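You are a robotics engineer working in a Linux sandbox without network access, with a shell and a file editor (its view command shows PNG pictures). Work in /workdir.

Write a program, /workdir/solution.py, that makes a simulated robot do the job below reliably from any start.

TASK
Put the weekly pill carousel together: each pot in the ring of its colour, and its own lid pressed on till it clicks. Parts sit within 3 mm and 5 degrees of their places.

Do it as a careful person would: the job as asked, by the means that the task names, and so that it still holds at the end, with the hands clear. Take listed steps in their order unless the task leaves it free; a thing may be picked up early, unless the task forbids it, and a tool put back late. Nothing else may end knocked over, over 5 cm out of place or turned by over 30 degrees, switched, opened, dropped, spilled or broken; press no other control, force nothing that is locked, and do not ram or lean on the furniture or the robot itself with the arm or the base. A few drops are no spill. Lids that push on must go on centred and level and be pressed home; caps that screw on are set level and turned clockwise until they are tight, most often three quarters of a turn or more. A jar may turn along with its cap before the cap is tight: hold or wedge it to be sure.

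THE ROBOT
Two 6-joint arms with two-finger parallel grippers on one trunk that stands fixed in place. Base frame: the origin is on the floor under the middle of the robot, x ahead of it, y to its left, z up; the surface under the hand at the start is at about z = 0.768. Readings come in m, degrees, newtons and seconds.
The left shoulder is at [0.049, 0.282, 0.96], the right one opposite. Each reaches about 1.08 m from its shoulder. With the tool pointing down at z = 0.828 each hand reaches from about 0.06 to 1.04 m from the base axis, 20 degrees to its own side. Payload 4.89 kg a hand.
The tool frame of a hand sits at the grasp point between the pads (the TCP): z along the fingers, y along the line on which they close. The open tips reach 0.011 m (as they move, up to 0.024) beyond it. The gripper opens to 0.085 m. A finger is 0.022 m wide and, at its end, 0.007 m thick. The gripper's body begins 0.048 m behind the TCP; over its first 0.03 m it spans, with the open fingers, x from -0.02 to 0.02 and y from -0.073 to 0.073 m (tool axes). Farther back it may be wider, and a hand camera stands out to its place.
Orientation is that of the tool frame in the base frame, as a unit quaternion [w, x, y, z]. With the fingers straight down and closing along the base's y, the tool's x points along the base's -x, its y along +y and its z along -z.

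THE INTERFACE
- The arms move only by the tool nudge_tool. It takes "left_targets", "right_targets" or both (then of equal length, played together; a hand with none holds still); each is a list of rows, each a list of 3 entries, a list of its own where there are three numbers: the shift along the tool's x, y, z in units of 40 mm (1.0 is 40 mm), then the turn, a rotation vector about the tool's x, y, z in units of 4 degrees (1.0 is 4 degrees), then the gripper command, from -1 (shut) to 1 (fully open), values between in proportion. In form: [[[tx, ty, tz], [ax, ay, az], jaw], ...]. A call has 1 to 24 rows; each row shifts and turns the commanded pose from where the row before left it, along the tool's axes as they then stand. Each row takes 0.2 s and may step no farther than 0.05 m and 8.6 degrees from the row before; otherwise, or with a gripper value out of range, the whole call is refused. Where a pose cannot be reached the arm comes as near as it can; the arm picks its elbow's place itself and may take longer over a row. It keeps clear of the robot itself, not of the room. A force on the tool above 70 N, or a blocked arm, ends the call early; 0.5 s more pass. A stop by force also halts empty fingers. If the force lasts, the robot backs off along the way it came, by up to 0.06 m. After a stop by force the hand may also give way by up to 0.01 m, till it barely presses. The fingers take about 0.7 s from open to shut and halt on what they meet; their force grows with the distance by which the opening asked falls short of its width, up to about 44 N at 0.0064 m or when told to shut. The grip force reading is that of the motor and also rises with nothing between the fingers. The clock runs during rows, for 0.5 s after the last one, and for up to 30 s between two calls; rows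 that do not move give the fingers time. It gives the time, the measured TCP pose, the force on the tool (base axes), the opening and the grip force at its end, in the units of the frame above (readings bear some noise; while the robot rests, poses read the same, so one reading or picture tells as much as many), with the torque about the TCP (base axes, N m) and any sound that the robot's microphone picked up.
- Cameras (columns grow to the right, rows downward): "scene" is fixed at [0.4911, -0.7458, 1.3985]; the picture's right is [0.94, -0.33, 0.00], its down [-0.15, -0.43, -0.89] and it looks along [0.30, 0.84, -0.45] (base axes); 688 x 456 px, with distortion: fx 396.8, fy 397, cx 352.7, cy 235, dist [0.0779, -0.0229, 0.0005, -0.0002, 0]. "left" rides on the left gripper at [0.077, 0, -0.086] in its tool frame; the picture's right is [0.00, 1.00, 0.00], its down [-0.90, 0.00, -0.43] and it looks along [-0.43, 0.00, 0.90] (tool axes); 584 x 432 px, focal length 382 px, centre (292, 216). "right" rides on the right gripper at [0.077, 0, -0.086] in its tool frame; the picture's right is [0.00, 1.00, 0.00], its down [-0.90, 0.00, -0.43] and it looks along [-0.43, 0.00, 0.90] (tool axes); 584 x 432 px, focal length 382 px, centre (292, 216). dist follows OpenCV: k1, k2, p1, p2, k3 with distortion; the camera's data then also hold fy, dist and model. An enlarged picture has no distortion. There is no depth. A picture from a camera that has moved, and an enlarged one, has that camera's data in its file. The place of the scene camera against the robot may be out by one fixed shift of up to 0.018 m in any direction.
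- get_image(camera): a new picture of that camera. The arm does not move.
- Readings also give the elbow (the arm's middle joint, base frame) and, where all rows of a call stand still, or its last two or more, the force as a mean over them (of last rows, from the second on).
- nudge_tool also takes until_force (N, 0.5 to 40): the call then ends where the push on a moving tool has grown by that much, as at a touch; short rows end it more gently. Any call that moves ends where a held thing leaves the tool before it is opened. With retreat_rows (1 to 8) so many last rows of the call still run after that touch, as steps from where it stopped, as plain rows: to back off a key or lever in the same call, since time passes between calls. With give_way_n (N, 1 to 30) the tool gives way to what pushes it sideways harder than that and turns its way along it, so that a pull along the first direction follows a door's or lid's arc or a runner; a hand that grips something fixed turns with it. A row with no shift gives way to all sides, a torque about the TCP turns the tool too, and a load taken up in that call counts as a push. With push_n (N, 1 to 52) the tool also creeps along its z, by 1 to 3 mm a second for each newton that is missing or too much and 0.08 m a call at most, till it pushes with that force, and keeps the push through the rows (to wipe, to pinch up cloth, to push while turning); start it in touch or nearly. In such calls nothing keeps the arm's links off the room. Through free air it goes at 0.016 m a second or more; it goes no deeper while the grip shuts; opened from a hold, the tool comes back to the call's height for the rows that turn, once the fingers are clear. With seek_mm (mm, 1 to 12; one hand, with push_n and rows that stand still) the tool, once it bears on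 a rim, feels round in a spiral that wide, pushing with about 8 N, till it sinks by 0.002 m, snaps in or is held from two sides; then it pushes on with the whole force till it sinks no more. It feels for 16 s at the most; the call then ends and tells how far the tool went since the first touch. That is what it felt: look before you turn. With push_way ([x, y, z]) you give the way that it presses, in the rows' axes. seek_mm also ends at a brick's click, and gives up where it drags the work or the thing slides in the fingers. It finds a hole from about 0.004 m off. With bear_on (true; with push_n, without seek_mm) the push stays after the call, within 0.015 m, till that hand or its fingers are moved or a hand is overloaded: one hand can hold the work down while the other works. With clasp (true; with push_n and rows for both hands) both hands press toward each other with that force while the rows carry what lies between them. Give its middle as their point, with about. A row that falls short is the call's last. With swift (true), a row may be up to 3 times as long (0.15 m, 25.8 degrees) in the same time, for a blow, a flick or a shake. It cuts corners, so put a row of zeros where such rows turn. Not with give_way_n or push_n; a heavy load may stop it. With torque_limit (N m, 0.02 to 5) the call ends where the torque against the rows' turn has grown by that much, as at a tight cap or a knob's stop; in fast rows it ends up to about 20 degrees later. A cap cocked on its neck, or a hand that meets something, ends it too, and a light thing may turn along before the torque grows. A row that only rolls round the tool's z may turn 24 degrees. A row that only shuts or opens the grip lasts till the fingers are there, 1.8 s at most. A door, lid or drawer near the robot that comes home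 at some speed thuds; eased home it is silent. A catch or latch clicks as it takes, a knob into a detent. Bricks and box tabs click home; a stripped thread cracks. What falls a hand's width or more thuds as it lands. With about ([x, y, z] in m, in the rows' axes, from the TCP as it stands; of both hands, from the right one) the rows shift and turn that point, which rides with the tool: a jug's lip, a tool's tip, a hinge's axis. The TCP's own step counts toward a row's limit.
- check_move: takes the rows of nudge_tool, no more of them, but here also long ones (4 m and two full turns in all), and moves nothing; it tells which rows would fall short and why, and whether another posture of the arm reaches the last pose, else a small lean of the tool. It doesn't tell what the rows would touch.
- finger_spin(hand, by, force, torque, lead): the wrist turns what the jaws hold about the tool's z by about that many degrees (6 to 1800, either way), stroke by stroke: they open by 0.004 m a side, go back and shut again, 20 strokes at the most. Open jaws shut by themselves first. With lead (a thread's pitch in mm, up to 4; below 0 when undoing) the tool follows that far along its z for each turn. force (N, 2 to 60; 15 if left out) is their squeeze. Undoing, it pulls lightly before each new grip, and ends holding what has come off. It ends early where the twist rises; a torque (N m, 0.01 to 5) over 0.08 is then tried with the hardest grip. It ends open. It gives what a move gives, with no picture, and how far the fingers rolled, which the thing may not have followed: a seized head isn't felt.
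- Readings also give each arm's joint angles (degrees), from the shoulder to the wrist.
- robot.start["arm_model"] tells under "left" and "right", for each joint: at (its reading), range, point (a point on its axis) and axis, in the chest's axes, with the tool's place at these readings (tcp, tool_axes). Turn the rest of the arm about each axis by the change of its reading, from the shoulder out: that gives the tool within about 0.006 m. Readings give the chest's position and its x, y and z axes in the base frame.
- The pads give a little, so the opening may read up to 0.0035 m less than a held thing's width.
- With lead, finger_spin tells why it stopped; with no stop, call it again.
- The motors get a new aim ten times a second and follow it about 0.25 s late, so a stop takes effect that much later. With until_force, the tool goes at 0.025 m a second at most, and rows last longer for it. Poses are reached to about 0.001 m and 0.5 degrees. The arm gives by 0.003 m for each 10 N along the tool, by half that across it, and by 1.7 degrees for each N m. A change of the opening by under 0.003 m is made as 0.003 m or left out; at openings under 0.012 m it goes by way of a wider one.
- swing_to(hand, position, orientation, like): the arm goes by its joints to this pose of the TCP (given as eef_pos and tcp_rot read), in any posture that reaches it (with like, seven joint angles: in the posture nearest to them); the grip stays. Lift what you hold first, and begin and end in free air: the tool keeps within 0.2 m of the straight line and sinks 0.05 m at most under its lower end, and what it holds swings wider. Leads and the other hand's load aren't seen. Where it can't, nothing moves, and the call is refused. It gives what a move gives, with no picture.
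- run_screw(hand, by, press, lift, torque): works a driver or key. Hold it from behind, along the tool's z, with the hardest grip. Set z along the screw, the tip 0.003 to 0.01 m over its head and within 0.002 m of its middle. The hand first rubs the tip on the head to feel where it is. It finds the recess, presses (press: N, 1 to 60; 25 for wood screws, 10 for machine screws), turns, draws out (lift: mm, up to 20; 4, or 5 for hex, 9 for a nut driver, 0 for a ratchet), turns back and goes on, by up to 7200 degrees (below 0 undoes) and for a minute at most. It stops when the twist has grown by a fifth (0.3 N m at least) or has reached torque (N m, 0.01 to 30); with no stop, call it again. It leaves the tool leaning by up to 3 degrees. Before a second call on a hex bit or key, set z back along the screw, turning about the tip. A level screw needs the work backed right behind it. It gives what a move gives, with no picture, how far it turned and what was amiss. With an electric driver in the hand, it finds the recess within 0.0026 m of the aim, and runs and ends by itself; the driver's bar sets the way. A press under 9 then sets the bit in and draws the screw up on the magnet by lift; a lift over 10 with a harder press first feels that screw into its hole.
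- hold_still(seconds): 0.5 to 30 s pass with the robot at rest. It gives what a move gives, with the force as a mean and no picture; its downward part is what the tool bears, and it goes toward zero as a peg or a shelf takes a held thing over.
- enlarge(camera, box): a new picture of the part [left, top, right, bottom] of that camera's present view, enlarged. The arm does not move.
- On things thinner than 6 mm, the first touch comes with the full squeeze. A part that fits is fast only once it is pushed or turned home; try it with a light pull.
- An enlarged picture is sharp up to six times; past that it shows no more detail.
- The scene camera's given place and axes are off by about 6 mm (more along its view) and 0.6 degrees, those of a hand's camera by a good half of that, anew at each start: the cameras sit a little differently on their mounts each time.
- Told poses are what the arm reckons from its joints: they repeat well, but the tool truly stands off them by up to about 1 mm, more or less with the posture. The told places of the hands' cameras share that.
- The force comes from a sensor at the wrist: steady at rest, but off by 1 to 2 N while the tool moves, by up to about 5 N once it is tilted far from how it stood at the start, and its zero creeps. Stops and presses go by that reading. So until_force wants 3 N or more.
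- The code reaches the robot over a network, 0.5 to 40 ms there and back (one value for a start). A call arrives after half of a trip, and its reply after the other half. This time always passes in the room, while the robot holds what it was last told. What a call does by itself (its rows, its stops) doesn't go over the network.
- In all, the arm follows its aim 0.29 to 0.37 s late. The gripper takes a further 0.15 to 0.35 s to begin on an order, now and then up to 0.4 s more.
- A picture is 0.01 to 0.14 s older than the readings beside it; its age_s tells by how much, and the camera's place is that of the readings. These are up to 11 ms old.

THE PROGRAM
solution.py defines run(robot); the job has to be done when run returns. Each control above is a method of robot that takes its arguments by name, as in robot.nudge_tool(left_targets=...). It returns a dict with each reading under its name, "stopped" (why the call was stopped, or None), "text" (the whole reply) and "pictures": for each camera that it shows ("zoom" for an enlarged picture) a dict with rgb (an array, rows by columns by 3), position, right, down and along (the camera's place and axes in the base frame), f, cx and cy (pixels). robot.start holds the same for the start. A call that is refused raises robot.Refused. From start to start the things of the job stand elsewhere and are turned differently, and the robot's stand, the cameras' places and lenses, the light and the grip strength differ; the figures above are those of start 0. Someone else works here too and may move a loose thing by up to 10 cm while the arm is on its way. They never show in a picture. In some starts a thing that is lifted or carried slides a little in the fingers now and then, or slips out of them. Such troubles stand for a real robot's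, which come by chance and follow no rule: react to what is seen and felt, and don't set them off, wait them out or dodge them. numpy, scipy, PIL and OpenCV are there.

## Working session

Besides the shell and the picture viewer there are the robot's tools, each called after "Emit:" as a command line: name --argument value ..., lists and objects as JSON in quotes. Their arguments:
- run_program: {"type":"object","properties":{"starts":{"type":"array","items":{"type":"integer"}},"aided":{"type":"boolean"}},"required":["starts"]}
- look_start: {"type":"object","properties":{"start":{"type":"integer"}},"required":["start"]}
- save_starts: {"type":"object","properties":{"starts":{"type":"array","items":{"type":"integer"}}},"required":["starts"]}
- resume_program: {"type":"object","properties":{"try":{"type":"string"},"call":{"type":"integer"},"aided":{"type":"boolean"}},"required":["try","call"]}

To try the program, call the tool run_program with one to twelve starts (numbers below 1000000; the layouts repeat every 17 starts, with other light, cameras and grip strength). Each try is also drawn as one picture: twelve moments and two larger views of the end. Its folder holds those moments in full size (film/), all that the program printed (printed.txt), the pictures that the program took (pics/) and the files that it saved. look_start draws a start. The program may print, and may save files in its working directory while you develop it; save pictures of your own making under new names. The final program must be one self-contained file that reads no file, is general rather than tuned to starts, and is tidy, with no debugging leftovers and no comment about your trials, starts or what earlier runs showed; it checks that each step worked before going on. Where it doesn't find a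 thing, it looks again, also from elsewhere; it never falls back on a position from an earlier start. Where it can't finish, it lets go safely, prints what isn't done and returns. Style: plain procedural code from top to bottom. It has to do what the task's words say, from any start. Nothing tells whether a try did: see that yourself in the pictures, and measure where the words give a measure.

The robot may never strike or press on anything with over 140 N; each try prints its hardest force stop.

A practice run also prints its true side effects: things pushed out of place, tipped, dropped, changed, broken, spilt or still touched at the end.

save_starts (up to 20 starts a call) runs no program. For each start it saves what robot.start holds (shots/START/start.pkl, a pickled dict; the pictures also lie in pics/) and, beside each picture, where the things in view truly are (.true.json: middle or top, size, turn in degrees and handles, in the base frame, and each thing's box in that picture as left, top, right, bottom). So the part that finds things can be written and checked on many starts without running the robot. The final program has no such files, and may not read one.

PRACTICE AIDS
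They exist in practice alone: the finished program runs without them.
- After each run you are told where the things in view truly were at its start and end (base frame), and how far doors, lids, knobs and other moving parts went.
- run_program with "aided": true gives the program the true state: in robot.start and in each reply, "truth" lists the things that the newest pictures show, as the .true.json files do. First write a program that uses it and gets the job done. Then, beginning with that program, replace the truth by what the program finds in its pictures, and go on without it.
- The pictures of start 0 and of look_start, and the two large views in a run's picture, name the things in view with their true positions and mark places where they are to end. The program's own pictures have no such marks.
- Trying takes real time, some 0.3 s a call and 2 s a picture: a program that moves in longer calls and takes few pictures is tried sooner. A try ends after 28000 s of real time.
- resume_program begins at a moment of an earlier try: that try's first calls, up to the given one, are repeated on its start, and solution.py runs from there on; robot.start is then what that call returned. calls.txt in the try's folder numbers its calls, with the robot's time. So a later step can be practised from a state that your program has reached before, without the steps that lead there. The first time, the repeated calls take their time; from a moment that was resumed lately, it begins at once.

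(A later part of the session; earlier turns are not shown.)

```bash
cd /workdir && sed -n 1,520p core.py
```

```text
"""Put the weekly pill carousel together: first the pots, then their lids.

Rings, pots and lids are cylinders whose outlines are fitted to the pictures of the
hand cameras. The cameras are first calibrated on the carousel's rings. Lengths are
in metres, in the base frame unless said otherwise.
"""
import itertools

import cv2
import numpy as np
from scipy.optimize import least_squares
from scipy.spatial import ConvexHull
from scipy.spatial.transform import Rotation

AHEAD, LEFT, UP = np.eye(3)
TOOL_DOWN = np.diag([-1.0, 1.0, -1.0])
SIDE = {"left": 1, "right": -1}
ROUGH_TOP_Z = 0.768
CAMERA_AT = np.array([0.077, 0.0, -0.086])
FULL_OPEN = 0.085
WRIST_RADIUS = 0.06
TALL_THINGS = 0.155  # how high things round the work area may stand
LOW_PASS, HIGH_PASS = 0.066, 0.16  # heights that clear the carousel, and those things

# Hue range (degrees) and least saturation, clockwise round the carousel.
COLOURS = {
    "red": (-10, 12, 0.36), "orange": (14, 41, 0.46), "yellow": (42, 70, 0.38),
    "green": (105, 150, 0.22), "blue": (203, 235, 0.36), "purple": (252, 288, 0.33),
    "pink": (296, 349, 0.13),
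}
NAMES = list(COLOURS)
ORDER = ["red", "orange", "yellow", "green", "blue", "pink", "purple"]

# Radius, height and radius of the bore.
SHAPES = {
    "ring": (0.0218, 0.0123, 0.01895), "pot": (0.0179, 0.0354, 0.01515),
    "lid": (0.0212, 0.0095, 0.0), "disc": (0.084, 0.008, 0.0), "bump": (0.008, 0.004, 0.0),
}
RING_CIRCLE = 0.0578
BOARD_THICKNESS = 0.006
OVER_RING = {"disc": -0.0102, "pot": 0.0118, "lid": 0.0282}  # middle over the ring's middle
ENTRY = {"pot": 0.017, "lid": 0.013}  # where going in begins, over the seat
HARDEST_PRESS = 55.0

world = {}


class Trouble(Exception):
    """A step did not work."""


# ---------------------------------------------------------------- geometry

def norm(v):
    return float(np.linalg.norm(v))


def unit(v):
    return np.asarray(v, float) / (norm(v) + 1e-12)


def spin(vector):
    return Rotation.from_rotvec(vector).as_matrix()


def spin_of(matrix):
    return Rotation.from_matrix(matrix).as_rotvec()


def turn(axis, degrees):
    return spin(np.multiply.outer(np.radians(degrees), unit(axis)))


def angle(a, b):
    return np.degrees(np.arccos(np.clip(a @ b, -1, 1)))


def align(a, b):
    """The shortest rotation that takes direction a to direction b."""
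    axis = np.cross(a, b)
    if norm(axis) < 1e-8:
        axis = np.cross(a, [0.6, 0.64, 0.48])
    return turn(axis, angle(a, b))


def solid(kind, colour, at, axis=UP):
    return {"kind": kind, "colour": colour, "at": np.array(at, float), "axis": unit(axis),
            "frame": align(UP, unit(axis))}


def carried(part, rotation, shift):
    """The part after a rigid motion."""
    return solid(part["kind"], part["colour"], rotation @ part["at"] + shift, rotation @ part["axis"])


def gap_to(part, points):
    """Distance of points from a cylinder, below zero inside it."""
    radius, height, _ = SHAPES[part["kind"]]
    q = (points - part["at"]) @ part["frame"]
    across, along = np.hypot(q[..., 0], q[..., 1]) - radius, np.abs(q[..., 2]) - height / 2
    return np.hypot(np.maximum(across, 0), np.maximum(along, 0)) + np.minimum(np.maximum(across, along), 0)


def first_hit(part, eye, rays):
    """Where rays enter a slightly grown cylinder, in ray lengths; infinite if they miss it."""
    radius, height, _ = SHAPES[part["kind"]]
    e, d = (eye - part["at"]) @ part["frame"], rays @ part["frame"]
    a, b = (d[:, :2] ** 2).sum(1) + 1e-12, d[:, :2] @ e[:2]
    square = b * b - a * (e[:2] @ e[:2] - (radius + 0.0008) ** 2)
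    root = np.sqrt(np.maximum(square, 0))
    ends = (np.array([[-1], [1]]) * (height / 2 + 0.0008) - e[2]) / (d[:, 2] + 1e-12)
    near, far = np.maximum((-b - root) / a, ends.min(0)), np.minimum((-b + root) / a, ends.max(0))
    return np.where((square > 0) & (near < far), near, np.inf)


def circle(count):
    a = np.linspace(0, -2 * np.pi, count, endpoint=False)
    return np.c_[np.cos(a), np.sin(a), np.zeros(count)]


def rim_points(part, grow=0.0):
    radius, height, _ = SHAPES[part["kind"]]
    rims = [(radius + grow) * circle(24) + end * (height / 2 + grow) * UP for end in (1, -1)]
    return part["at"] + np.vstack(rims) @ part["frame"].T


def tip_z(width):
    """How far the finger tips stand beyond the TCP at this opening."""
    return np.sqrt(0.05715 ** 2 - (width / 2 - 0.0052) ** 2) - 0.0326


def box_points(xs, ys, zs, counts):
    return np.array(list(itertools.product(*map(np.linspace, *zip(xs, ys, zs), counts))))


def finger_boxes(width):
    """Pad, backing and linkage of both fingers, as points in the tool frame."""
    y, z = width / 2, tip_z(width)
    boxes = [box_points((-0.011, 0.011), (y, y + 0.007), (z - 0.037, z), (5, 2, 4)),
             box_points((-0.008, 0.008), (y + 0.007, y + 0.0135), (z - 0.04, z - 0.006), (3, 2, 3)),
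             box_points((-0.015, 0.015), (y, y + 0.032), (z - 0.06, z - 0.04), (2, 3, 2))]
    return boxes + [b * [1, -1, 1] for b in boxes]


def hand_points(width):
    """Fingers, palm, connector, camera and wrist, as points in the tool frame."""
    return np.vstack(finger_boxes(width) + [
        box_points((-0.012, 0.012), (-0.07, 0.07), (-0.085, -0.06), (2, 2, 2)),
        box_points((-0.056, -0.032), (-0.015, 0.015), (-0.122, -0.085), (2, 2, 2)),
        box_points((0.064, 0.097), (-0.02, 0.02), (-0.118, -0.086), (2, 2, 2)),
        0.038 * circle(12) - 0.104 * UP, 0.045 * circle(12) - 0.24 * UP])


def posture(hand, positions, rotations):
    """For these tool poses: how much the arm could still stretch, and the middles of its two wrist housings."""
    model = world["start"]["arm_model"][hand]
    points, axes = np.array(model["point"]), np.array(model["axis"])
    links = sum(norm(np.cross(points[b] - points[a], axes[1])) for a, b in ((1, 3), (3, 4)))
    offset = (points[5] - points[0]) @ axes[1]
    wrist = abs((points[6] - points[5]) @ axes[5])
    tool = abs((model["tcp"] - points[5]) @ axes[6])
    shoulder = points[0] + world["start"]["chest position"]
    w = positions - tool * rotations[..., 2] - shoulder
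    heading = np.arctan2(w[..., 1], w[..., 0]) - np.arcsin(np.clip(offset / np.hypot(w[..., 0], w[..., 1]), -1, 1))
    hinge = np.stack([-np.sin(heading), np.cos(heading), 0 * heading], -1)
    out = np.cross(rotations[..., 2], hinge)
    inner = w - wrist * out / (np.linalg.norm(out, axis=-1, keepdims=True) + 1e-9)
    outer = inner - offset * hinge
    return links - np.linalg.norm(outer, axis=-1), shoulder + np.stack([inner, outer], -2)


def slack(hand, positions, rotations):
    return posture(hand, positions, rotations)[0]


def yaw_of(rotations):
    """Turn of the tool about the upright, in degrees; zero with the camera toward the robot."""
    m = rotations @ TOOL_DOWN
    return np.degrees(np.arctan2(m[..., 1, 0] - m[..., 0, 1], m[..., 0, 0] + m[..., 1, 1]))


# ---------------------------------------------------------------- what stands where

def hub():
    return np.mean([ring["at"] for ring in world["rings"]], 0)


def seat(kind, colour):
    """A part as it sits when it is home."""
    ring = world["rings"][NAMES.index(colour)]
    return solid(kind, colour, ring["at"] + OVER_RING[kind] * ring["axis"], ring["axis"])


def carousel():
    return world["rings"] + [seat(*key) for key in world["home"]]


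def all_but(kind, colour):
    return [p for p in carousel() + list(world["loose"].values()) if (p["kind"], p["colour"]) != (kind, colour)]


def beyond_work_area(points, place):
    """How far points lie outside the area that the parts, this place and the free worktop before them span."""
    area = np.vstack(world["work area"] + [place, hub() + 0.115 * circle(12)])[:, :2]
    walls = ConvexHull(np.vstack([area, area - [0.3, 0]])).equations
    return (points[..., :2] @ walls[:, :2].T + walls[:, 2]).max(-1)


def among_clutter(pose):
    """Whether the hand, at this pose, is low and outside the work area, where other things may stand."""
    points = pose[0] + hand_points(0.05) @ pose[1].T
    points = points[points[:, 2] < world["top"] + TALL_THINGS]
    return bool(len(points) and world["work area"] and beyond_work_area(points, hub()).max() > 0.025)


def offsets(part, goal):
    """How far a part is off a goal: sideways, upward and in degrees."""
    d = (part["at"] - goal["at"]) @ goal["frame"]
    return norm(d[:2]), d[2], angle(part["axis"], goal["axis"])


# ---------------------------------------------------------------- moving

def measured(hand):
    w, x, y, z = world["reading"][hand + "_tcp_rot"]
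    return np.array(world["reading"][hand + "_eef_pos"]), Rotation.from_quat([x, y, z, w]).as_matrix()


def opening(hand):
    return world["reading"][hand + "_grip_width"]


def force(hand):
    return np.array(world["reading"][hand + "_force"])


def listen(reply):
    world["clicked"] |= any(word in str(reply.get("heard")) for word in ("snap", "click"))


def play(hand, poses, **options):
    """Lead the commanded pose through these poses. Tells whether the arm was stopped."""
    jaw = float(2 * world["jaw"][hand] / FULL_OPEN - 1)
    for first in range(0, len(poses), 24):
        path = [world["aim"][hand]] + poses[first:first + 24]
        rows = [[((position - p) @ r / 0.04).tolist(), (np.degrees(spin_of(r.T @ rotation)) / 4).tolist(), jaw]
                for (p, r), (position, rotation) in zip(path, path[1:])]
        reading = world["reading"] = world["robot"].nudge_tool(**{hand + "_targets": rows}, **options)
        listen(reading)
        world["aim"][hand] = measured(hand) if reading["stopped"] else path[-1]
        if reading["stopped"]:
            return True
    return False


def line(start, end, step):
    """Poses along a straight line; yaw and lean change evenly, so the wrist never winds up."""
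    yaws = [yaw_of(r) for _, r in (start, end)]
    leans = [spin_of(align(-UP, r[:, 2])) for _, r in (start, end)]
    degrees = np.hypot(yaws[1] - yaws[0], np.degrees(norm(leans[1] - leans[0])))
    count = int(max(norm(end[0] - start[0]) / step, degrees / 6.5)) + 1
    return [(start[0] + t * (end[0] - start[0]),
             spin(leans[0] + t * (leans[1] - leans[0])) @ turn(UP, yaws[0] + t * (yaws[1] - yaws[0])) @ TOOL_DOWN)
            for t in np.arange(1, count + 1) / count]


def move(hand, *waypoints, step=0.04):
    """Move through the air, warily among clutter, and check that the hand got there with what it holds."""
    stops = [world["aim"][hand], *waypoints]
    poses = [pose for a, b in zip(stops, stops[1:]) for pose in line(a, b, step)]
    for wary, stretch in itertools.groupby(poses, among_clutter):
        if play(hand, list(stretch), **({"until_force": 10} if wary else {})):
            raise Trouble(world["reading"]["stopped"])
    (p, r), (true_p, true_r) = world["aim"][hand], measured(hand)
    error, twist = true_p - p, spin_of(true_r @ r.T)
    share = 0.3 if norm(error) < 0.002 else 1.0  # small errors are mostly the joints' play
    world["aim"][hand] = p + share * error, spin(share * twist) @ r
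    if norm(error) > 0.012:
        raise Trouble("the arm fell short of its aim")


def feel_to(hand, position, rotation, step):
    """Move slowly till the pose is reached or something is touched. Tells whether it touched."""
    return play(hand, line(world["aim"][hand], (position, rotation), step), until_force=4.5)


def set_jaw(hand, width):
    world["jaw"][hand] = width
    play(hand, [world["aim"][hand]] * 3)


def raised(hand, pose, height):
    """The pose, lifted where need be till the hand and what it holds are this high over the worktop,
    and drawn back to within reach."""
    position, rotation = pose
    points = hand_points(0.04)
    if hand in world["held"]:
        points = np.vstack([points, rim_points(world["held"][hand])])
    position = position + max(0, world["top"] + height - position[2] - (points @ rotation[2]).min()) * UP
    for _ in range(30):
        if slack(hand, position, rotation) < 0.004:
            position = position - 0.004 * outward(hand, position)
    return position, rotation


def hop(hand, pose, height):
    """Up, across at this height over the worktop, and down."""
    move(hand, raised(hand, world["aim"][hand], height), raised(hand, pose, height), pose)


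def park(hand):
    if hand not in world["parked"]:
        hop(hand, (np.array([0.42, 0.5 * SIDE[hand], world["top"] + 0.26]), TOOL_DOWN), HIGH_PASS)
        world["parked"].add(hand)


def travel(hand, pose, height=HIGH_PASS):
    """Take one hand to a pose, with the other out of its way."""
    park("left" if hand == "right" else "right")
    world["parked"].discard(hand)
    hop(hand, pose, height)


def outward(hand, point):
    shoulder = np.array(world["start"]["arm_model"][hand]["point"][0])
    return unit((point - shoulder) * [1, 1, 0])


def nearer_hand(point):
    return "left" if point[1] > 0 else "right"


def view_pose(hand, point, distance, yaw=0, lean=0, roll=0, off_axis=19):
    """A pose from which the hand's camera sees the point; it leans more where the reach asks for it."""
    out = outward(hand, point)
    sight = CAMERA_AT + distance * turn(LEFT, -off_axis) @ UP
    for more in range(lean, 50, 2):
        rotation = turn(out, roll) @ turn(np.cross(out, UP), more) @ turn(UP, yaw) @ TOOL_DOWN
        position = point - rotation @ sight
        if slack(hand, position, rotation) > 0.014:
            break
    return position, rotation


# ---------------------------------------------------------------- seeing

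def snapshot(hand):
    reply = world["robot"].get_image(camera=hand)
    listen(reply)
    return {"hand": hand, "picture": reply["pictures"][hand], "pose": measured(hand), "width": opening(hand)}


def white_balance(shots):
    """Channel gains that make the worktop neutral."""
    pixels = np.concatenate([s["picture"]["rgb"][::4, ::4].reshape(-1, 3) for s in shots]) / 255
    bright = pixels.max(1)
    pixels = pixels[(pixels.min(1) > 0.6 * bright) & (bright > 0.25) & (bright < 0.99)]
    warmth = pixels[:, 0] / pixels[:, 2]
    low, high = np.percentile(warmth, [40, 80])
    grey = np.median(pixels[(warmth >= low) & (warmth <= high)], 0)
    return (grey.mean() / grey).astype("f4")


def project(view, points):
    q = (points - view["eye"]) @ view["axes"]
    return view["middle"] + view["f"] * q[..., :2] / np.maximum(q[..., 2:], 0.005)


def ray(view, pixel):
    return unit(view["axes"] @ np.append((pixel - view["middle"]) / view["f"], 1))


def on_level(view, pixel, z):
    d = ray(view, pixel)
    return view["eye"] + d * (z - view["eye"][2]) / min(d[2], -0.05)


def paint(mask, view, points, value):
    cv2.fillConvexPoly(mask, cv2.convexHull(np.round(project(view, points)).astype(np.int32)), value)


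def develop(shot):
    """A view: balanced colours, a colour label for each pixel, what the fingers leave clear, the camera's true pose."""
    picture, mount = shot["picture"], world["mount"][shot["hand"]]
    rgb = cv2.GaussianBlur(picture["rgb"].astype("f4") / 255 * world["gains"][shot["hand"]], (0, 0), 0.7)
    hue, saturation, value = cv2.split(cv2.cvtColor(rgb, cv2.COLOR_RGB2HSV))
    label = np.full(hue.shape, 255, "u1")
    for index, (low, high, least) in enumerate(COLOURS.values()):
        label[((hue - low) % 360 < high - low) & (saturation > least) & (saturation * value > 0.05)] = index
    axes = Rotation.from_matrix(np.c_[picture["right"], picture["down"], picture["along"]]).as_matrix()
    view = {"rgb": rgb, "label": label, "eye": picture["position"] + axes @ mount[:3], "axes": axes @ spin(mount[3:]),
            "f": picture["f"], "middle": np.array([picture["cx"], picture["cy"]]) - 0.5, "pose": shot["pose"]}
    clear = np.ones(hue.shape, "u1")
    for box in finger_boxes(shot["width"]):
        paint(clear, view, shot["pose"][0] + box @ shot["pose"][1].T, 0)
    view["clear"] = cv2.erode(clear, np.ones((9, 9), "u1"), borderValue=0)
    return view


def look(hand):
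    return develop(snapshot(hand))


def sample(image, pixels, how=cv2.INTER_NEAREST):
    """Values at a grid of pixels (rows by columns by 2); zero outside the picture."""
    return cv2.remap(image, pixels.astype("f4"), None, how)


def bare_top(view, points):
    """Whether the view shows the bare worktop at a grid of points (the board is bluer)."""
    pixels = project(view, points * [1, 1, 0] + world["top"] * UP)
    rgb = sample(view["rgb"], pixels)
    return (rgb[..., 2] < 1.08 * rgb[..., 0]) & (rgb.min(-1) > 0.25) & (sample(view["label"], pixels) == 255)


def outline(part, eye):
    """Points on a part's outline, the outward normals there, and which of them lie on a pot's mouth."""
    radius, height, bore = SHAPES[part["kind"]]
    e, spokes = (eye - part["at"]) @ part["frame"], circle(72)
    tangents, facing, away = np.cross(UP, spokes), spokes @ e > radius, np.hypot(e[0], e[1])
    pieces = []
    for end in (1, -1):
        keep = facing != (end * e[2] > height / 2)
        pieces.append((radius * spokes[keep] + end * height / 2 * UP, tangents[keep], spokes[keep] + end * UP, False))
        inner = bore * spokes + end * height / 2 * UP
        if part["kind"] == "ring":
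            through = inner - (inner - e) * end * height / (inner[:, 2:] - e[2])
            keep = np.hypot(through[:, 0], through[:, 1]) < bore - 0.0005
            pieces.append((inner[keep], tangents[keep], -spokes[keep], False))
        elif part["kind"] == "pot" and end == 1 and e[2] - height / 2 > 0.3 * norm(e):
            pieces.append((inner, tangents, -spokes, True))
    if away > radius:
        count = int(height * away / norm(e) / 0.0017)
        for side in (1, -1):
            a = np.arctan2(e[1], e[0]) + side * np.arccos(radius / away)
            out = np.tile([np.cos(a), np.sin(a), 0], (count, 1))
            along = np.outer(np.linspace(-0.45, 0.45, count), height * UP)
            pieces.append((radius * out + along, np.tile(UP, (count, 1)), out, False))
    points, tangents, out = (np.vstack([piece[i] for piece in pieces]) for i in range(3))
    normals = np.cross(points - e, tangents)
    normals *= np.copysign(1 / np.linalg.norm(normals, axis=1), (normals * out).sum(1))[:, None]
    mouth = np.concatenate([np.full(len(piece[0]), piece[3]) for piece in pieces])
    return part["at"] + points @ part["frame"].T, normals @ part["frame"].T, mouth


def match_edges(view, group, others, reach):
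    """Seek the group's outline in the view. For each visible outline point: its place, the pixels it
    moves per metre, the distance in pixels to the edge that was found, and whether one was."""
    eye, pieces = view["eye"], []
    for part in group:
        points, normals, mouth = outline(part, eye)
        keep = sample(view["clear"], project(view, points)[None])[0] > 0
        for other in group + others:
            if other is not part and norm(other["at"] - part["at"]) < 0.14:
                hit = first_hit(other, eye, points - eye)
                keep &= np.where(mouth | (other["colour"] != part["colour"]), hit > 1, np.isinf(hit))
        pieces.append((points[keep], normals[keep], mouth[keep], np.full(keep.sum(), NAMES.index(part["colour"]))))
    points, normals, mouth, colours = (np.concatenate(column) for column in zip(*pieces))
    if not len(points):
        return points, normals, np.zeros(0), mouth
    pixels, across = project(view, points)[:, None], normals @ view["axes"][:, :2]
    size = np.linalg.norm(across, axis=1)
    across = (across / size[:, None])[:, None]
    rate = normals * (view["f"] / ((points - eye) @ view["axes"][:, 2]) / size)[:, None]

    # To the pixel: where the part's colour ends, or where it darkens into the mouth.
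    t = np.arange(-reach - 3.0, reach + 4)
    track = pixels + t[:, None] * across
    own = sample(view["label"], track) == colours[:, None]
    light = np.log(sample(view["rgb"], track, cv2.INTER_LINEAR).sum(2) + 0.05)
    drop = (light[:, :-3] - light[:, 3:]) * own[:, :-3]
    edge = np.where(mouth[:, None], (drop > 0.08) & (drop >= drop.max(1, keepdims=True)),
                    own[:, :-3] & own[:, 1:-2] & ~own[:, 2:-1] & ~own[:, 3:])
    nearest = np.where(edge, np.abs(t[1:-2] + 0.5), np.inf).argmin(1)
    distance = t[1:-2][nearest] + 0.5

    # Finer: the middle of the steepest change, of hue more than of brightness, for the shadows' sake.
    t = np.arange(-4, 4.1, 0.5)
    profile = sample(view["rgb"], pixels + (distance[:, None] + t)[..., None] * across, cv2.INTER_LINEAR)
    inner, outer = profile[:, :4].mean(1), profile[:, -4:].mean(1)
    tint = inner - outer * ((inner * outer).sum(1) / ((outer * outer).sum(1) + 1e-6))[:, None]
    slope = -np.diff(np.einsum("ntc,nc->nt", profile, 0.15 * (inner - outer) + tint * ~mouth[:, None]))
    weight = np.maximum(slope - 0.5 * slope.max(1, keepdims=True), 0) + 1e-12
    return points, rate, distance + weight @ (t[1:] - 0.25) / weight.sum(1), edge.any(1)


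def fit(views, group, others=(), shift=0.012, tilt=0.4, twist=0.4, reach=14):
    """Move a rigid group of parts till its outline matches the views. shift, tilt and twist say how far
    off it may be (m, radians). Gives the moved group and the share of the outline that matches."""
    pivot = np.mean([part["at"] for part in group], 0)
    prior = np.r_[np.ones(3) * shift, tilt, tilt, twist] ** -2.0
    motion, now = np.zeros(6), group
    for span in [s for s in (30, 20, 14, 10, 6, 4, 3, 2) if s <= reach]:
        points, rate, distance, found = (
            np.concatenate(column) for column in zip(*[match_edges(v, now, list(others), span) for v in views]))
        if found.sum() < 12:
            return group, 0.0
        slopes, step = np.c_[rate, np.cross(points - pivot - motion[:3], rate)], np.zeros(6)
        for _ in range(6):
            weight = found / (1 + ((distance - slopes @ step) / (0.45 * span)) ** 2) ** 2 / (2 * span)
            step = np.linalg.solve(slopes.T @ (slopes * weight[:, None]) + np.diag(prior),
                                   slopes.T @ (weight * distance) - motion * prior)
        motion += step
        rotation = spin(motion[3:])
        now = [carried(part, rotation, pivot + motion[:3] - rotation @ pivot) for part in group]
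    return now, np.sum(found & (np.abs(distance - slopes @ step) < 1.2)) / (len(found) + 8)


def fit_part(views, part, **freedom):
    group, match = fit(views, [part], all_but(part["kind"], part["colour"]), **freedom)
    return group[0], match


def blobs(view, colour, explained=()):
    """Middles and areas of the patches of one colour, without those of the parts given."""
    mask = (view["label"] == NAMES.index(colour)).astype("u1")
    for part in explained:
        if part["colour"] == colour:
            paint(mask, view, rim_points(part, 0.002), 0)
    mask = cv2.morphologyEx(mask, cv2.MORPH_OPEN, np.ones((2, 2), "u1"))
```

```bash
cd /workdir && sed -n 520,880p core.py
```

```text
    mask = cv2.morphologyEx(mask, cv2.MORPH_OPEN, np.ones((2, 2), "u1"))
    moments = [cv2.moments(cv2.convexHull(c)) for c in cv2.findContours(mask, cv2.RETR_EXTERNAL, cv2.CHAIN_APPROX_SIMPLE)[0]]
    return [(np.array([m["m10"], m["m01"]]) / m["m00"], m["m00"]) for m in moments if m["m00"] > 150]


def spot_rings(view):
    """A first guess at the rings, from patches of colour that lie as they do, and how many agree."""
    level = world["top"] + BOARD_THICKNESS + 0.014
    index, places = [], []
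    for i, colour in enumerate(NAMES):
        higher = 0.011 * (("pot", colour) in world["home"]) + 0.004 * (("lid", colour) in world["home"])
        for pixel, _ in blobs(view, colour):
            index.append(i)
            places.append(on_level(view, pixel, level + higher) - higher * UP)
    index, places, layout = np.array(index, int), np.array(places), RING_CIRCLE * circle(7)
    rings, most = None, 0
    for i, j in itertools.combinations(range(len(index)), 2):
        a, b = layout[index[i]] - layout[index[j]], places[i] - places[j]
        if index[i] != index[j] and abs(norm(a) - norm(b)) < 0.015:
            at = layout @ spin(UP * (np.arctan2(b[1], b[0]) - np.arctan2(a[1], a[0]))).T
            at += (places[i] + places[j] - at[index[i]] - at[index[j]]) / 2
            near = np.exp(-((at[index] - places) ** 2).sum(1) / 0.012 ** 2)
            agree = sum(near[index == k].max() for k in set(index))
            if agree > most:
                rings, most = [solid("ring", c, p) for c, p in zip(NAMES, at)], agree
    return rings, most


def track_carousel(view, others=()):
    """Bring the carousel's pose up to date. Tells whether the view shows it."""
    before = world["rings"]
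    group, match = fit([view], carousel(), others, shift=np.array([5, 5, 1]) * 0.001, tilt=0.001, twist=0.05, reach=10)
    rings, agree = spot_rings(view)
    if agree > 2.5 and (match < 0.55 or max(norm(a["at"] - b["at"]) for a, b in zip(rings, group)) > 0.008):
        world["rings"] = rings
        moved, better = fit([view], carousel(), others, shift=np.array([10, 10, 3]) * 0.001, tilt=0.02, reach=20)
        if better > match + 0.05:
            group, match = moved, better
    world["rings"] = group[:7] if match > 0.35 else before
    return match > 0.35


def shows_top(view, part):
    """Whether the end that the part's axis points to is its top: a pot's is open, a lid's bears its day."""
    end = part["at"] + SHAPES[part["kind"]][1] / 2 * part["axis"]
    if part["kind"] == "pot":
        grid = np.array([0.0165 * circle(36), 0.012 * circle(36)])
    else:
        grid = box_points((-0.009, 0.009), (-0.009, 0.009), (0, 0), (19, 19, 1)).reshape(19, 19, 3)
    patch = sample(view["rgb"], project(view, end + grid @ part["frame"].T), cv2.INTER_LINEAR)
    if part["kind"] == "pot":
        return np.median(patch[1].sum(1)) < 0.8 * np.median(patch[0].sum(1))
    detail = np.linalg.norm(patch - cv2.GaussianBlur(patch, (0, 0), 2.5), axis=2)
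    return np.percentile(detail, 70) > 0.033


def best_fit(views, kind, colour, places, any_way_up):
    """The pose of a part near one of these places that explains the views best, and its match."""
    axes = [UP]
    if any_way_up:
        axes += [*(circle(6) + 1.2 * UP), *circle(10)] + [*(circle(6) - 1.2 * UP), -UP] * (kind == "pot")
    best, most = (None, 0.0), 0.0
    for place, axis in itertools.product(places, axes):
        part, match = fit_part(views, solid(kind, colour, place, axis), reach=20)
        if match > 0.3:
            part, match = fit_part(views, part, reach=6)
            score = match + 0.03 * part["axis"][2]
            if score > most and -0.006 < rim_points(part)[:, 2].min() - world["top"] < 0.07:
                best, most = (part, match), score
    return best


def places_of(views, colour, explained):
    """Where the views show something of a part's size and this colour."""
    places = []
    for view in views:
        for pixel, area in blobs(view, colour, explained):
            place = on_level(view, pixel, world["top"] + 0.018)
            size = area * ((place - view["eye"]) @ view["axes"][:, 2] / view["f"]) ** 2
            if 0.0003 < size < 0.0045 and all(norm(place - p) > 0.008 for p in places):
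                places.append(place)
    return places


def find_part(views, kind, colour, near, any_way_up=False):
    """The part as the views show it, or None. Of two like things the one nearer to near wins."""
    explained = carousel() + [p for p in world["loose"].values() if p["colour"] == colour and p["kind"] != kind
                              and fit_part(views, p, shift=0.002, tilt=0.05, reach=4)[1] > 0.5]
    found, best = None, 0.0
    for place in places_of(views, colour, explained):
        part, match = best_fit(views, kind, colour, [place], any_way_up)
        score = match - max(0, norm(place - near) - 0.1) * 0.4
        if match > 0.5 and score > best:
            rival = "lid" if kind == "pot" else "pot"
            if match > fit(views, [solid(rival, colour, place)], carousel(), reach=20)[1]:
                found, best = part, score
    return found


# ---------------------------------------------------------------- getting to know the place

def survey(hand, stations):
    world["jaw"][hand] = FULL_OPEN
    shots = []
    for x, y in stations:
        travel(hand, view_pose(hand, np.array([x, y * SIDE[hand], world["top"]]), 0.37))
        shots.append(snapshot(hand))
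    return shots


def mount_error(sightings):
    """The camera's shift and turn on its mount that make all sightings of the rings agree,
    the rings' places, and the worst disagreement that is left."""
    def places(mount):
        return np.array([view["eye"] + (mount[:3] + (rings - view["eye"]) @ view["axes"] @ spin(mount[3:]).T)
                         @ view["axes"].T for view, rings in sightings])

    def misfit(mount):
        at = places(mount)
        return np.r_[(at - at.mean(0)).ravel() / 0.0006, mount[:3] / 0.008, mount[3:] / 0.01]

    mount = least_squares(misfit, np.zeros(6), x_scale=0.001).x
    at = places(mount)
    return mount, at.mean(0), np.abs(at - at.mean(0)).max()


def calibrate(hand):
    """Look at the empty carousel from several sides to learn how the hand's camera really sits."""
    for _ in range(4):
        sightings = []
        for distance, yaw, lean, roll in ((0.2, 0, 0, 0), (0.2, 70, 0, 0), (0.2, 30, 0, 20), (0.25, 0, 30, 0),
                                          (0.2, -30, 0, -20), (0.2, -70, 0, 0), (0.17, 0, 0, 0)):
            travel(hand, view_pose(hand, hub(), distance, yaw, lean, roll), LOW_PASS if sightings else HIGH_PASS)
            view = look(hand)
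            rings, agree = spot_rings(view)
            if agree > 3:
                rings, match = fit([view], rings, shift=0.02, tilt=0.05, reach=20)
                if match > 0.5:
                    world["rings"] = rings
                    sightings.append((view, np.array([ring["at"] for ring in rings])))
        if len(sightings) >= 6:
            mount, places, worst = mount_error(sightings)
            if worst < 0.0016:
                normal = np.cross(places[4] - places[0], places[2] - places[0])
                world["mount"][hand] = mount
                world["rings"] = [solid("ring", colour, at, normal) for colour, at in zip(NAMES, places)]
                world["top"] = hub()[2] + OVER_RING["disc"] - SHAPES["disc"][1] / 2 - BOARD_THICKNESS
                return
    raise Trouble("the views of the carousel do not agree")


def get_ready():
    """Find the carousel, calibrate both cameras on it, and find the loose parts."""
    shots = []
    for stations in ([(0.66, 0.38), (0.82, 0.34), (0.82, 0.12), (0.66, 0.08)],
                     [(0.5, 0.5), (0.75, 0.55), (0.95, 0.25), (0.92, 0.0), (0.5, 0.1)]):
        for hand in SIDE:
            own = survey(hand, stations)
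            world["gains"][hand] = white_balance(own)
            shots += own
        world["rings"], agree = max((spot_rings(develop(shot)) for shot in shots), key=lambda guess: guess[1])
        if agree > 4:
            break
    else:
        raise Trouble("the carousel's base was not found")
    calibrate("right")
    calibrate("left")
    world["overview"] = [develop(shot) for shot in shots]
    for key in itertools.product(("pot", "lid"), NAMES):
        part = find_part(world["overview"], *key, hub())
        if part:
            world["loose"][key] = part
    world["work area"] = [part["at"] for part in world["loose"].values()]


def refresh(views):
    """Follow up the carousel and those loose parts that the views show to have left their places."""
    for view in views:
        if sample(view["clear"], project(view, hub())[None, None]).all():
            track_carousel(view, list(world["loose"].values()))
    for key, part in list(world["loose"].items()):
        if fit_part(views, part, shift=0.003, tilt=0.1, reach=6)[1] < 0.4:
            del world["loose"][key]
            moved = find_part(views, *key, part["at"])
            jump = norm(moved["at"] - part["at"]) if moved else 0
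            world["loose"][key] = moved if 0.005 < jump < 0.13 else part


def inspect(kind, colour, place):
    """Look at a place from two sides. Gives the part, however it lies near there, or None."""
    hand = nearer_hand(place - hub())
    world["jaw"][hand] = FULL_OPEN
    views = world["views"] = []
    for roll in (28 * SIDE[hand], 0):
        travel(hand, view_pose(hand, place, 0.3, lean=12, roll=roll))
        views.append(look(hand))
    refresh(views)
    places = []
    for pair in itertools.product(*[blobs(view, colour, all_but(kind, colour)) for view in views]):
        rays = [ray(view, pixel) for view, (pixel, _) in zip(views, pair)]
        lengths = np.linalg.lstsq(np.c_[rays[0], -rays[1]], views[1]["eye"] - views[0]["eye"], rcond=None)[0]
        a, b = (view["eye"] + length * d for view, length, d in zip(views, lengths, rays))
        if norm(a - b) < 0.02 and -0.02 < a[2] - world["top"] < 0.1 and norm(a - place) < 0.25:
            places.append((a + b) / 2)
    places = places or places_of(views, colour, all_but(kind, colour))
    places = [place] + sorted(places, key=lambda p: norm(p - place))[:3]
    part, match = best_fit(views, kind, colour, places, any_way_up=False)
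    if match < 0.8:
        part, match = best_fit(views, kind, colour, places, any_way_up=True)
    if match < 0.5:
        return None
    if abs(part["axis"][2]) < 0.6:
        out = outward(hand, part["at"])
        face = part["axis"] * -np.sign(part["axis"] @ out)
        lean, roll = int(-25 * face @ out), -38 * face @ np.cross(UP, out)
        travel(hand, view_pose(hand, part["at"], 0.3, lean=lean, roll=roll))
        views.append(look(hand))
        part = fit_part(views, part, reach=6)[0]
    view = max(views, key=lambda v: abs(unit(v["eye"] - part["at"]) @ part["axis"]))
    part = solid(kind, colour, part["at"], part["axis"] * np.sign((view["eye"] - part["at"]) @ part["axis"]))
    return part if shows_top(view, part) else solid(kind, colour, part["at"], -part["axis"])


def places_to_look(kind, colour, last):
    """Where a part was last, then whatever looks like it on the whole worktop."""
    yield last
    for hand in sorted(SIDE, key=lambda h: h != nearer_hand(last)):
        stations = [(0.5, 0.05), (0.5, 0.4), (0.72, 0.55), (0.92, 0.35), (0.72, 0.22), (0.92, 0.05)]
        views = [develop(shot) for shot in survey(hand, stations)]
        likely = find_part(views, kind, colour, last, any_way_up=True)
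        if likely:
            yield likely["at"]
        yield from sorted(places_of(views, colour, all_but(kind, colour)), key=lambda p: norm(p - last))[:2]


def locate(kind, colour):
    """Look at a loose part and its neighbours afresh."""
    key = kind, colour
    if key in world["loose"]:
        world["last seen"][key] = world["loose"].pop(key)["at"]
    for place in places_to_look(kind, colour, world["last seen"].get(key, hub())):
        part = inspect(kind, colour, place)
        if part and norm(part["at"] - place) > 0.04:
            part = inspect(kind, colour, part["at"])
        if part:
            world["loose"][key] = part
            return part
    raise Trouble("it was not found")


# ---------------------------------------------------------------- planning

def open_width(kind):
    return 2 * SHAPES[kind][0] + 0.008


def hold_for(kind, colour, end, slant):
    """A part in the tool frame, taken from its top (end 1) or its foot (-1), the tool slanted about the jaws' line."""
    above, room = (0.009, 0.0125) if kind == "pot" else (0.0, 0.0038)  # grip point, and room for the pads below it
    s, c = abs(np.sin(np.radians(slant))), np.cos(np.radians(slant))
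    aside, depth = 0.0, 0.006
    if abs(slant) < 60:
        aside = np.clip(0.011 - (room - 0.002 * c) / max(s, 1e-6), 0, 0.007)
        depth = min(depth, (room - (0.011 - aside) * s) / c)
    toward_hand = turn(LEFT, slant) @ -UP
    grip_point = np.array([np.sign(slant) * aside, 0, tip_z(2 * SHAPES[kind][0]) - depth])
    return solid(kind, colour, grip_point - above * toward_hand, end * toward_hand)


def holds_for(kind, colour):
    """All ways to hold a part: across its wall at any slant and, for a pot, by its two ends."""
    slants = [*range(-50, 51, 5), -70, 70, 90]
    holds = [hold_for(kind, colour, end, slant) for end in (1, -1) for slant in slants]
    if kind == "pot":
        holds += [solid(kind, colour, (tip_z(SHAPES[kind][1]) - 0.006) * UP, way * LEFT) for way in (1, -1)]
    return holds


def best_pose(hand, hold, goal, width, near=None):
    """Of all tool poses that put the held part at the goal, the one that is easiest to reach and keeps best
    clear of the other parts and of whatever stands round the work area. Gives its cost and the pose."""
    rotations = turn(goal["axis"], np.arange(0, 360, 5)) @ align(hold["axis"], goal["axis"])
    positions = goal["at"] - rotations @ hold["at"]
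    lean, yaw = angle(rotations[:, :, 2], -UP), yaw_of(rotations)
    spare = slack(hand, positions + 0.04 * UP, rotations)
    usable = (lean < 62) & (np.abs(yaw) < 125) & (spare > 0.005)
    if not usable.any():
        return np.inf, None
    cost = (lean / 20) ** 2 + (np.maximum(lean - 52, 0) / 2) ** 2 + (yaw / 100) ** 2
    cost += (np.maximum(0.02 - spare, 0) / 0.012) ** 2
    if near is not None:
        cost += np.minimum(((yaw - yaw_of(near)) / 15) ** 2, 2)
    cost, positions, rotations = cost[usable], positions[usable], rotations[usable]
    for position, rotation in world["blocked"]:
        alike = (np.abs(rotations[:, :, 1] @ rotation[:, 1]) > 0.95) & (rotations[:, :, 2] @ rotation[:, 2] > 0.95)
        cost += 25 * alike * (np.linalg.norm(positions - position, axis=1) < 0.02)

    points = positions[:, None] + hand_points(width) @ rotations.transpose(0, 2, 1)
    axis = world["rings"][0]["axis"]
    things = [p for p in all_but(goal["kind"], goal["colour"]) if norm(p["at"] - goal["at"]) < 0.16]
    for thing in things + [solid("disc", None, hub() + OVER_RING["disc"] * axis, axis)]:
        margin, gap = 0.002 if thing["colour"] == goal["colour"] else 0.005, gap_to(thing, points).min(1)
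        cost += (np.maximum(margin - gap, 0) / 0.0016) ** 2 + np.maximum(-gap, 0) / 0.0002

    height = points[..., 2] - world["top"]
    if goal["at"][2] < world["top"] + 0.012 and world["views"]:
        bare = np.any([bare_top(view, points) for view in world["views"] + world["overview"]], 0)
        cost += 0.5 * ((height < BOARD_THICKNESS - 0.001) & ~bare).sum(1)
    cost += (np.maximum(0.001 - height.min(1), 0) / 0.001) ** 2

    beyond = beyond_work_area(points, goal["at"]) - np.where(height < 0.06, 0.02, 0.032)
    cost += (np.maximum(beyond, 0).max(1) / 0.008) ** 2
    wrists = posture(hand, positions, rotations)[1]
    intrusion = np.min([beyond_work_area(wrists, goal["at"]) + 0.02, wrists[..., 0] - hub()[0] + 0.15,
                        world["top"] + TALL_THINGS + WRIST_RADIUS - wrists[..., 2]], 0)
    cost += np.maximum(intrusion, 0).max(1) / 0.003
    best = cost.argmin()
    return cost[best], (positions[best], rotations[best])


def free_spot(part):
    """A bare place on the worktop, in front of the carousel, that both hands reach."""
    spots = hub() * [1, 0, 0] + box_points((-0.28, -0.16), (-0.16, 0.16), (world["top"],) * 2, (7, 17, 1))
    room = np.min([gap_to(p, spots) for p in all_but(part["kind"], part["colour"])], 0)
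    around = spots[:, None] + 0.04 * circle(12)
    bare = np.max([bare_top(view, around).mean(1) for view in world["overview"]], 0)
    return spots[np.argmax(np.minimum(room, 0.11) + 0.2 * bare - 0.15 * np.linalg.norm(spots - hub() * [1, 0, 1], axis=1))]


def plan(part, may_pause):
    """Choose hand, hold and goal. The goal is the part's seat or, where it first has to be turned over, fetched
    from a tight place or handed to the other arm, a free spot. A goal's detour stands for the steps left after it."""
    kind, colour = part["kind"], part["colour"]
    radius, height, _ = SHAPES[kind]
    spot, upness = free_spot(part), part["axis"][2]
    goals = [(0, seat(kind, colour))] if upness > 0.7 else []
    if may_pause or upness <= 0.7:
        goals.append((8, solid(kind, colour, spot + height / 2 * UP)))
    if upness < (0.7 if may_pause else -0.5):
        goals += [(30, solid(kind, colour, spot + radius * UP, way * LEFT)) for way in (1, -1)]
    if upness < -0.5 and may_pause:
        goals.append((52, solid(kind, colour, spot + height / 2 * UP, -UP)))
    best, choice = np.inf, None
    for hand, hold in itertools.product(SIDE, holds_for(kind, colour)):
        slant = angle(np.abs(hold["axis"]), UP)
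        taking = best_pose(hand, hold, part, open_width(kind))[0] + (min(slant, 45) / 25) ** 2
        taking += 0.5 * (hand != nearer_hand(part["at"] - hub()))
        for detour, goal in goals:
            if taking + detour < best and (slant < 60 or abs(goal["axis"][2]) < 0.5):
                cost = taking + detour + best_pose(hand, hold, goal, open_width(kind) - 0.003)[0]
                if cost < best:
                    best, choice = cost, (hand, hold, goal, detour == 0)
    if choice is None:
        raise Trouble("it is out of reach")
    return choice


# ---------------------------------------------------------------- handling

def way_out(rotation):
    """The direction nearest to straight up in which open fingers slide off a part."""
```

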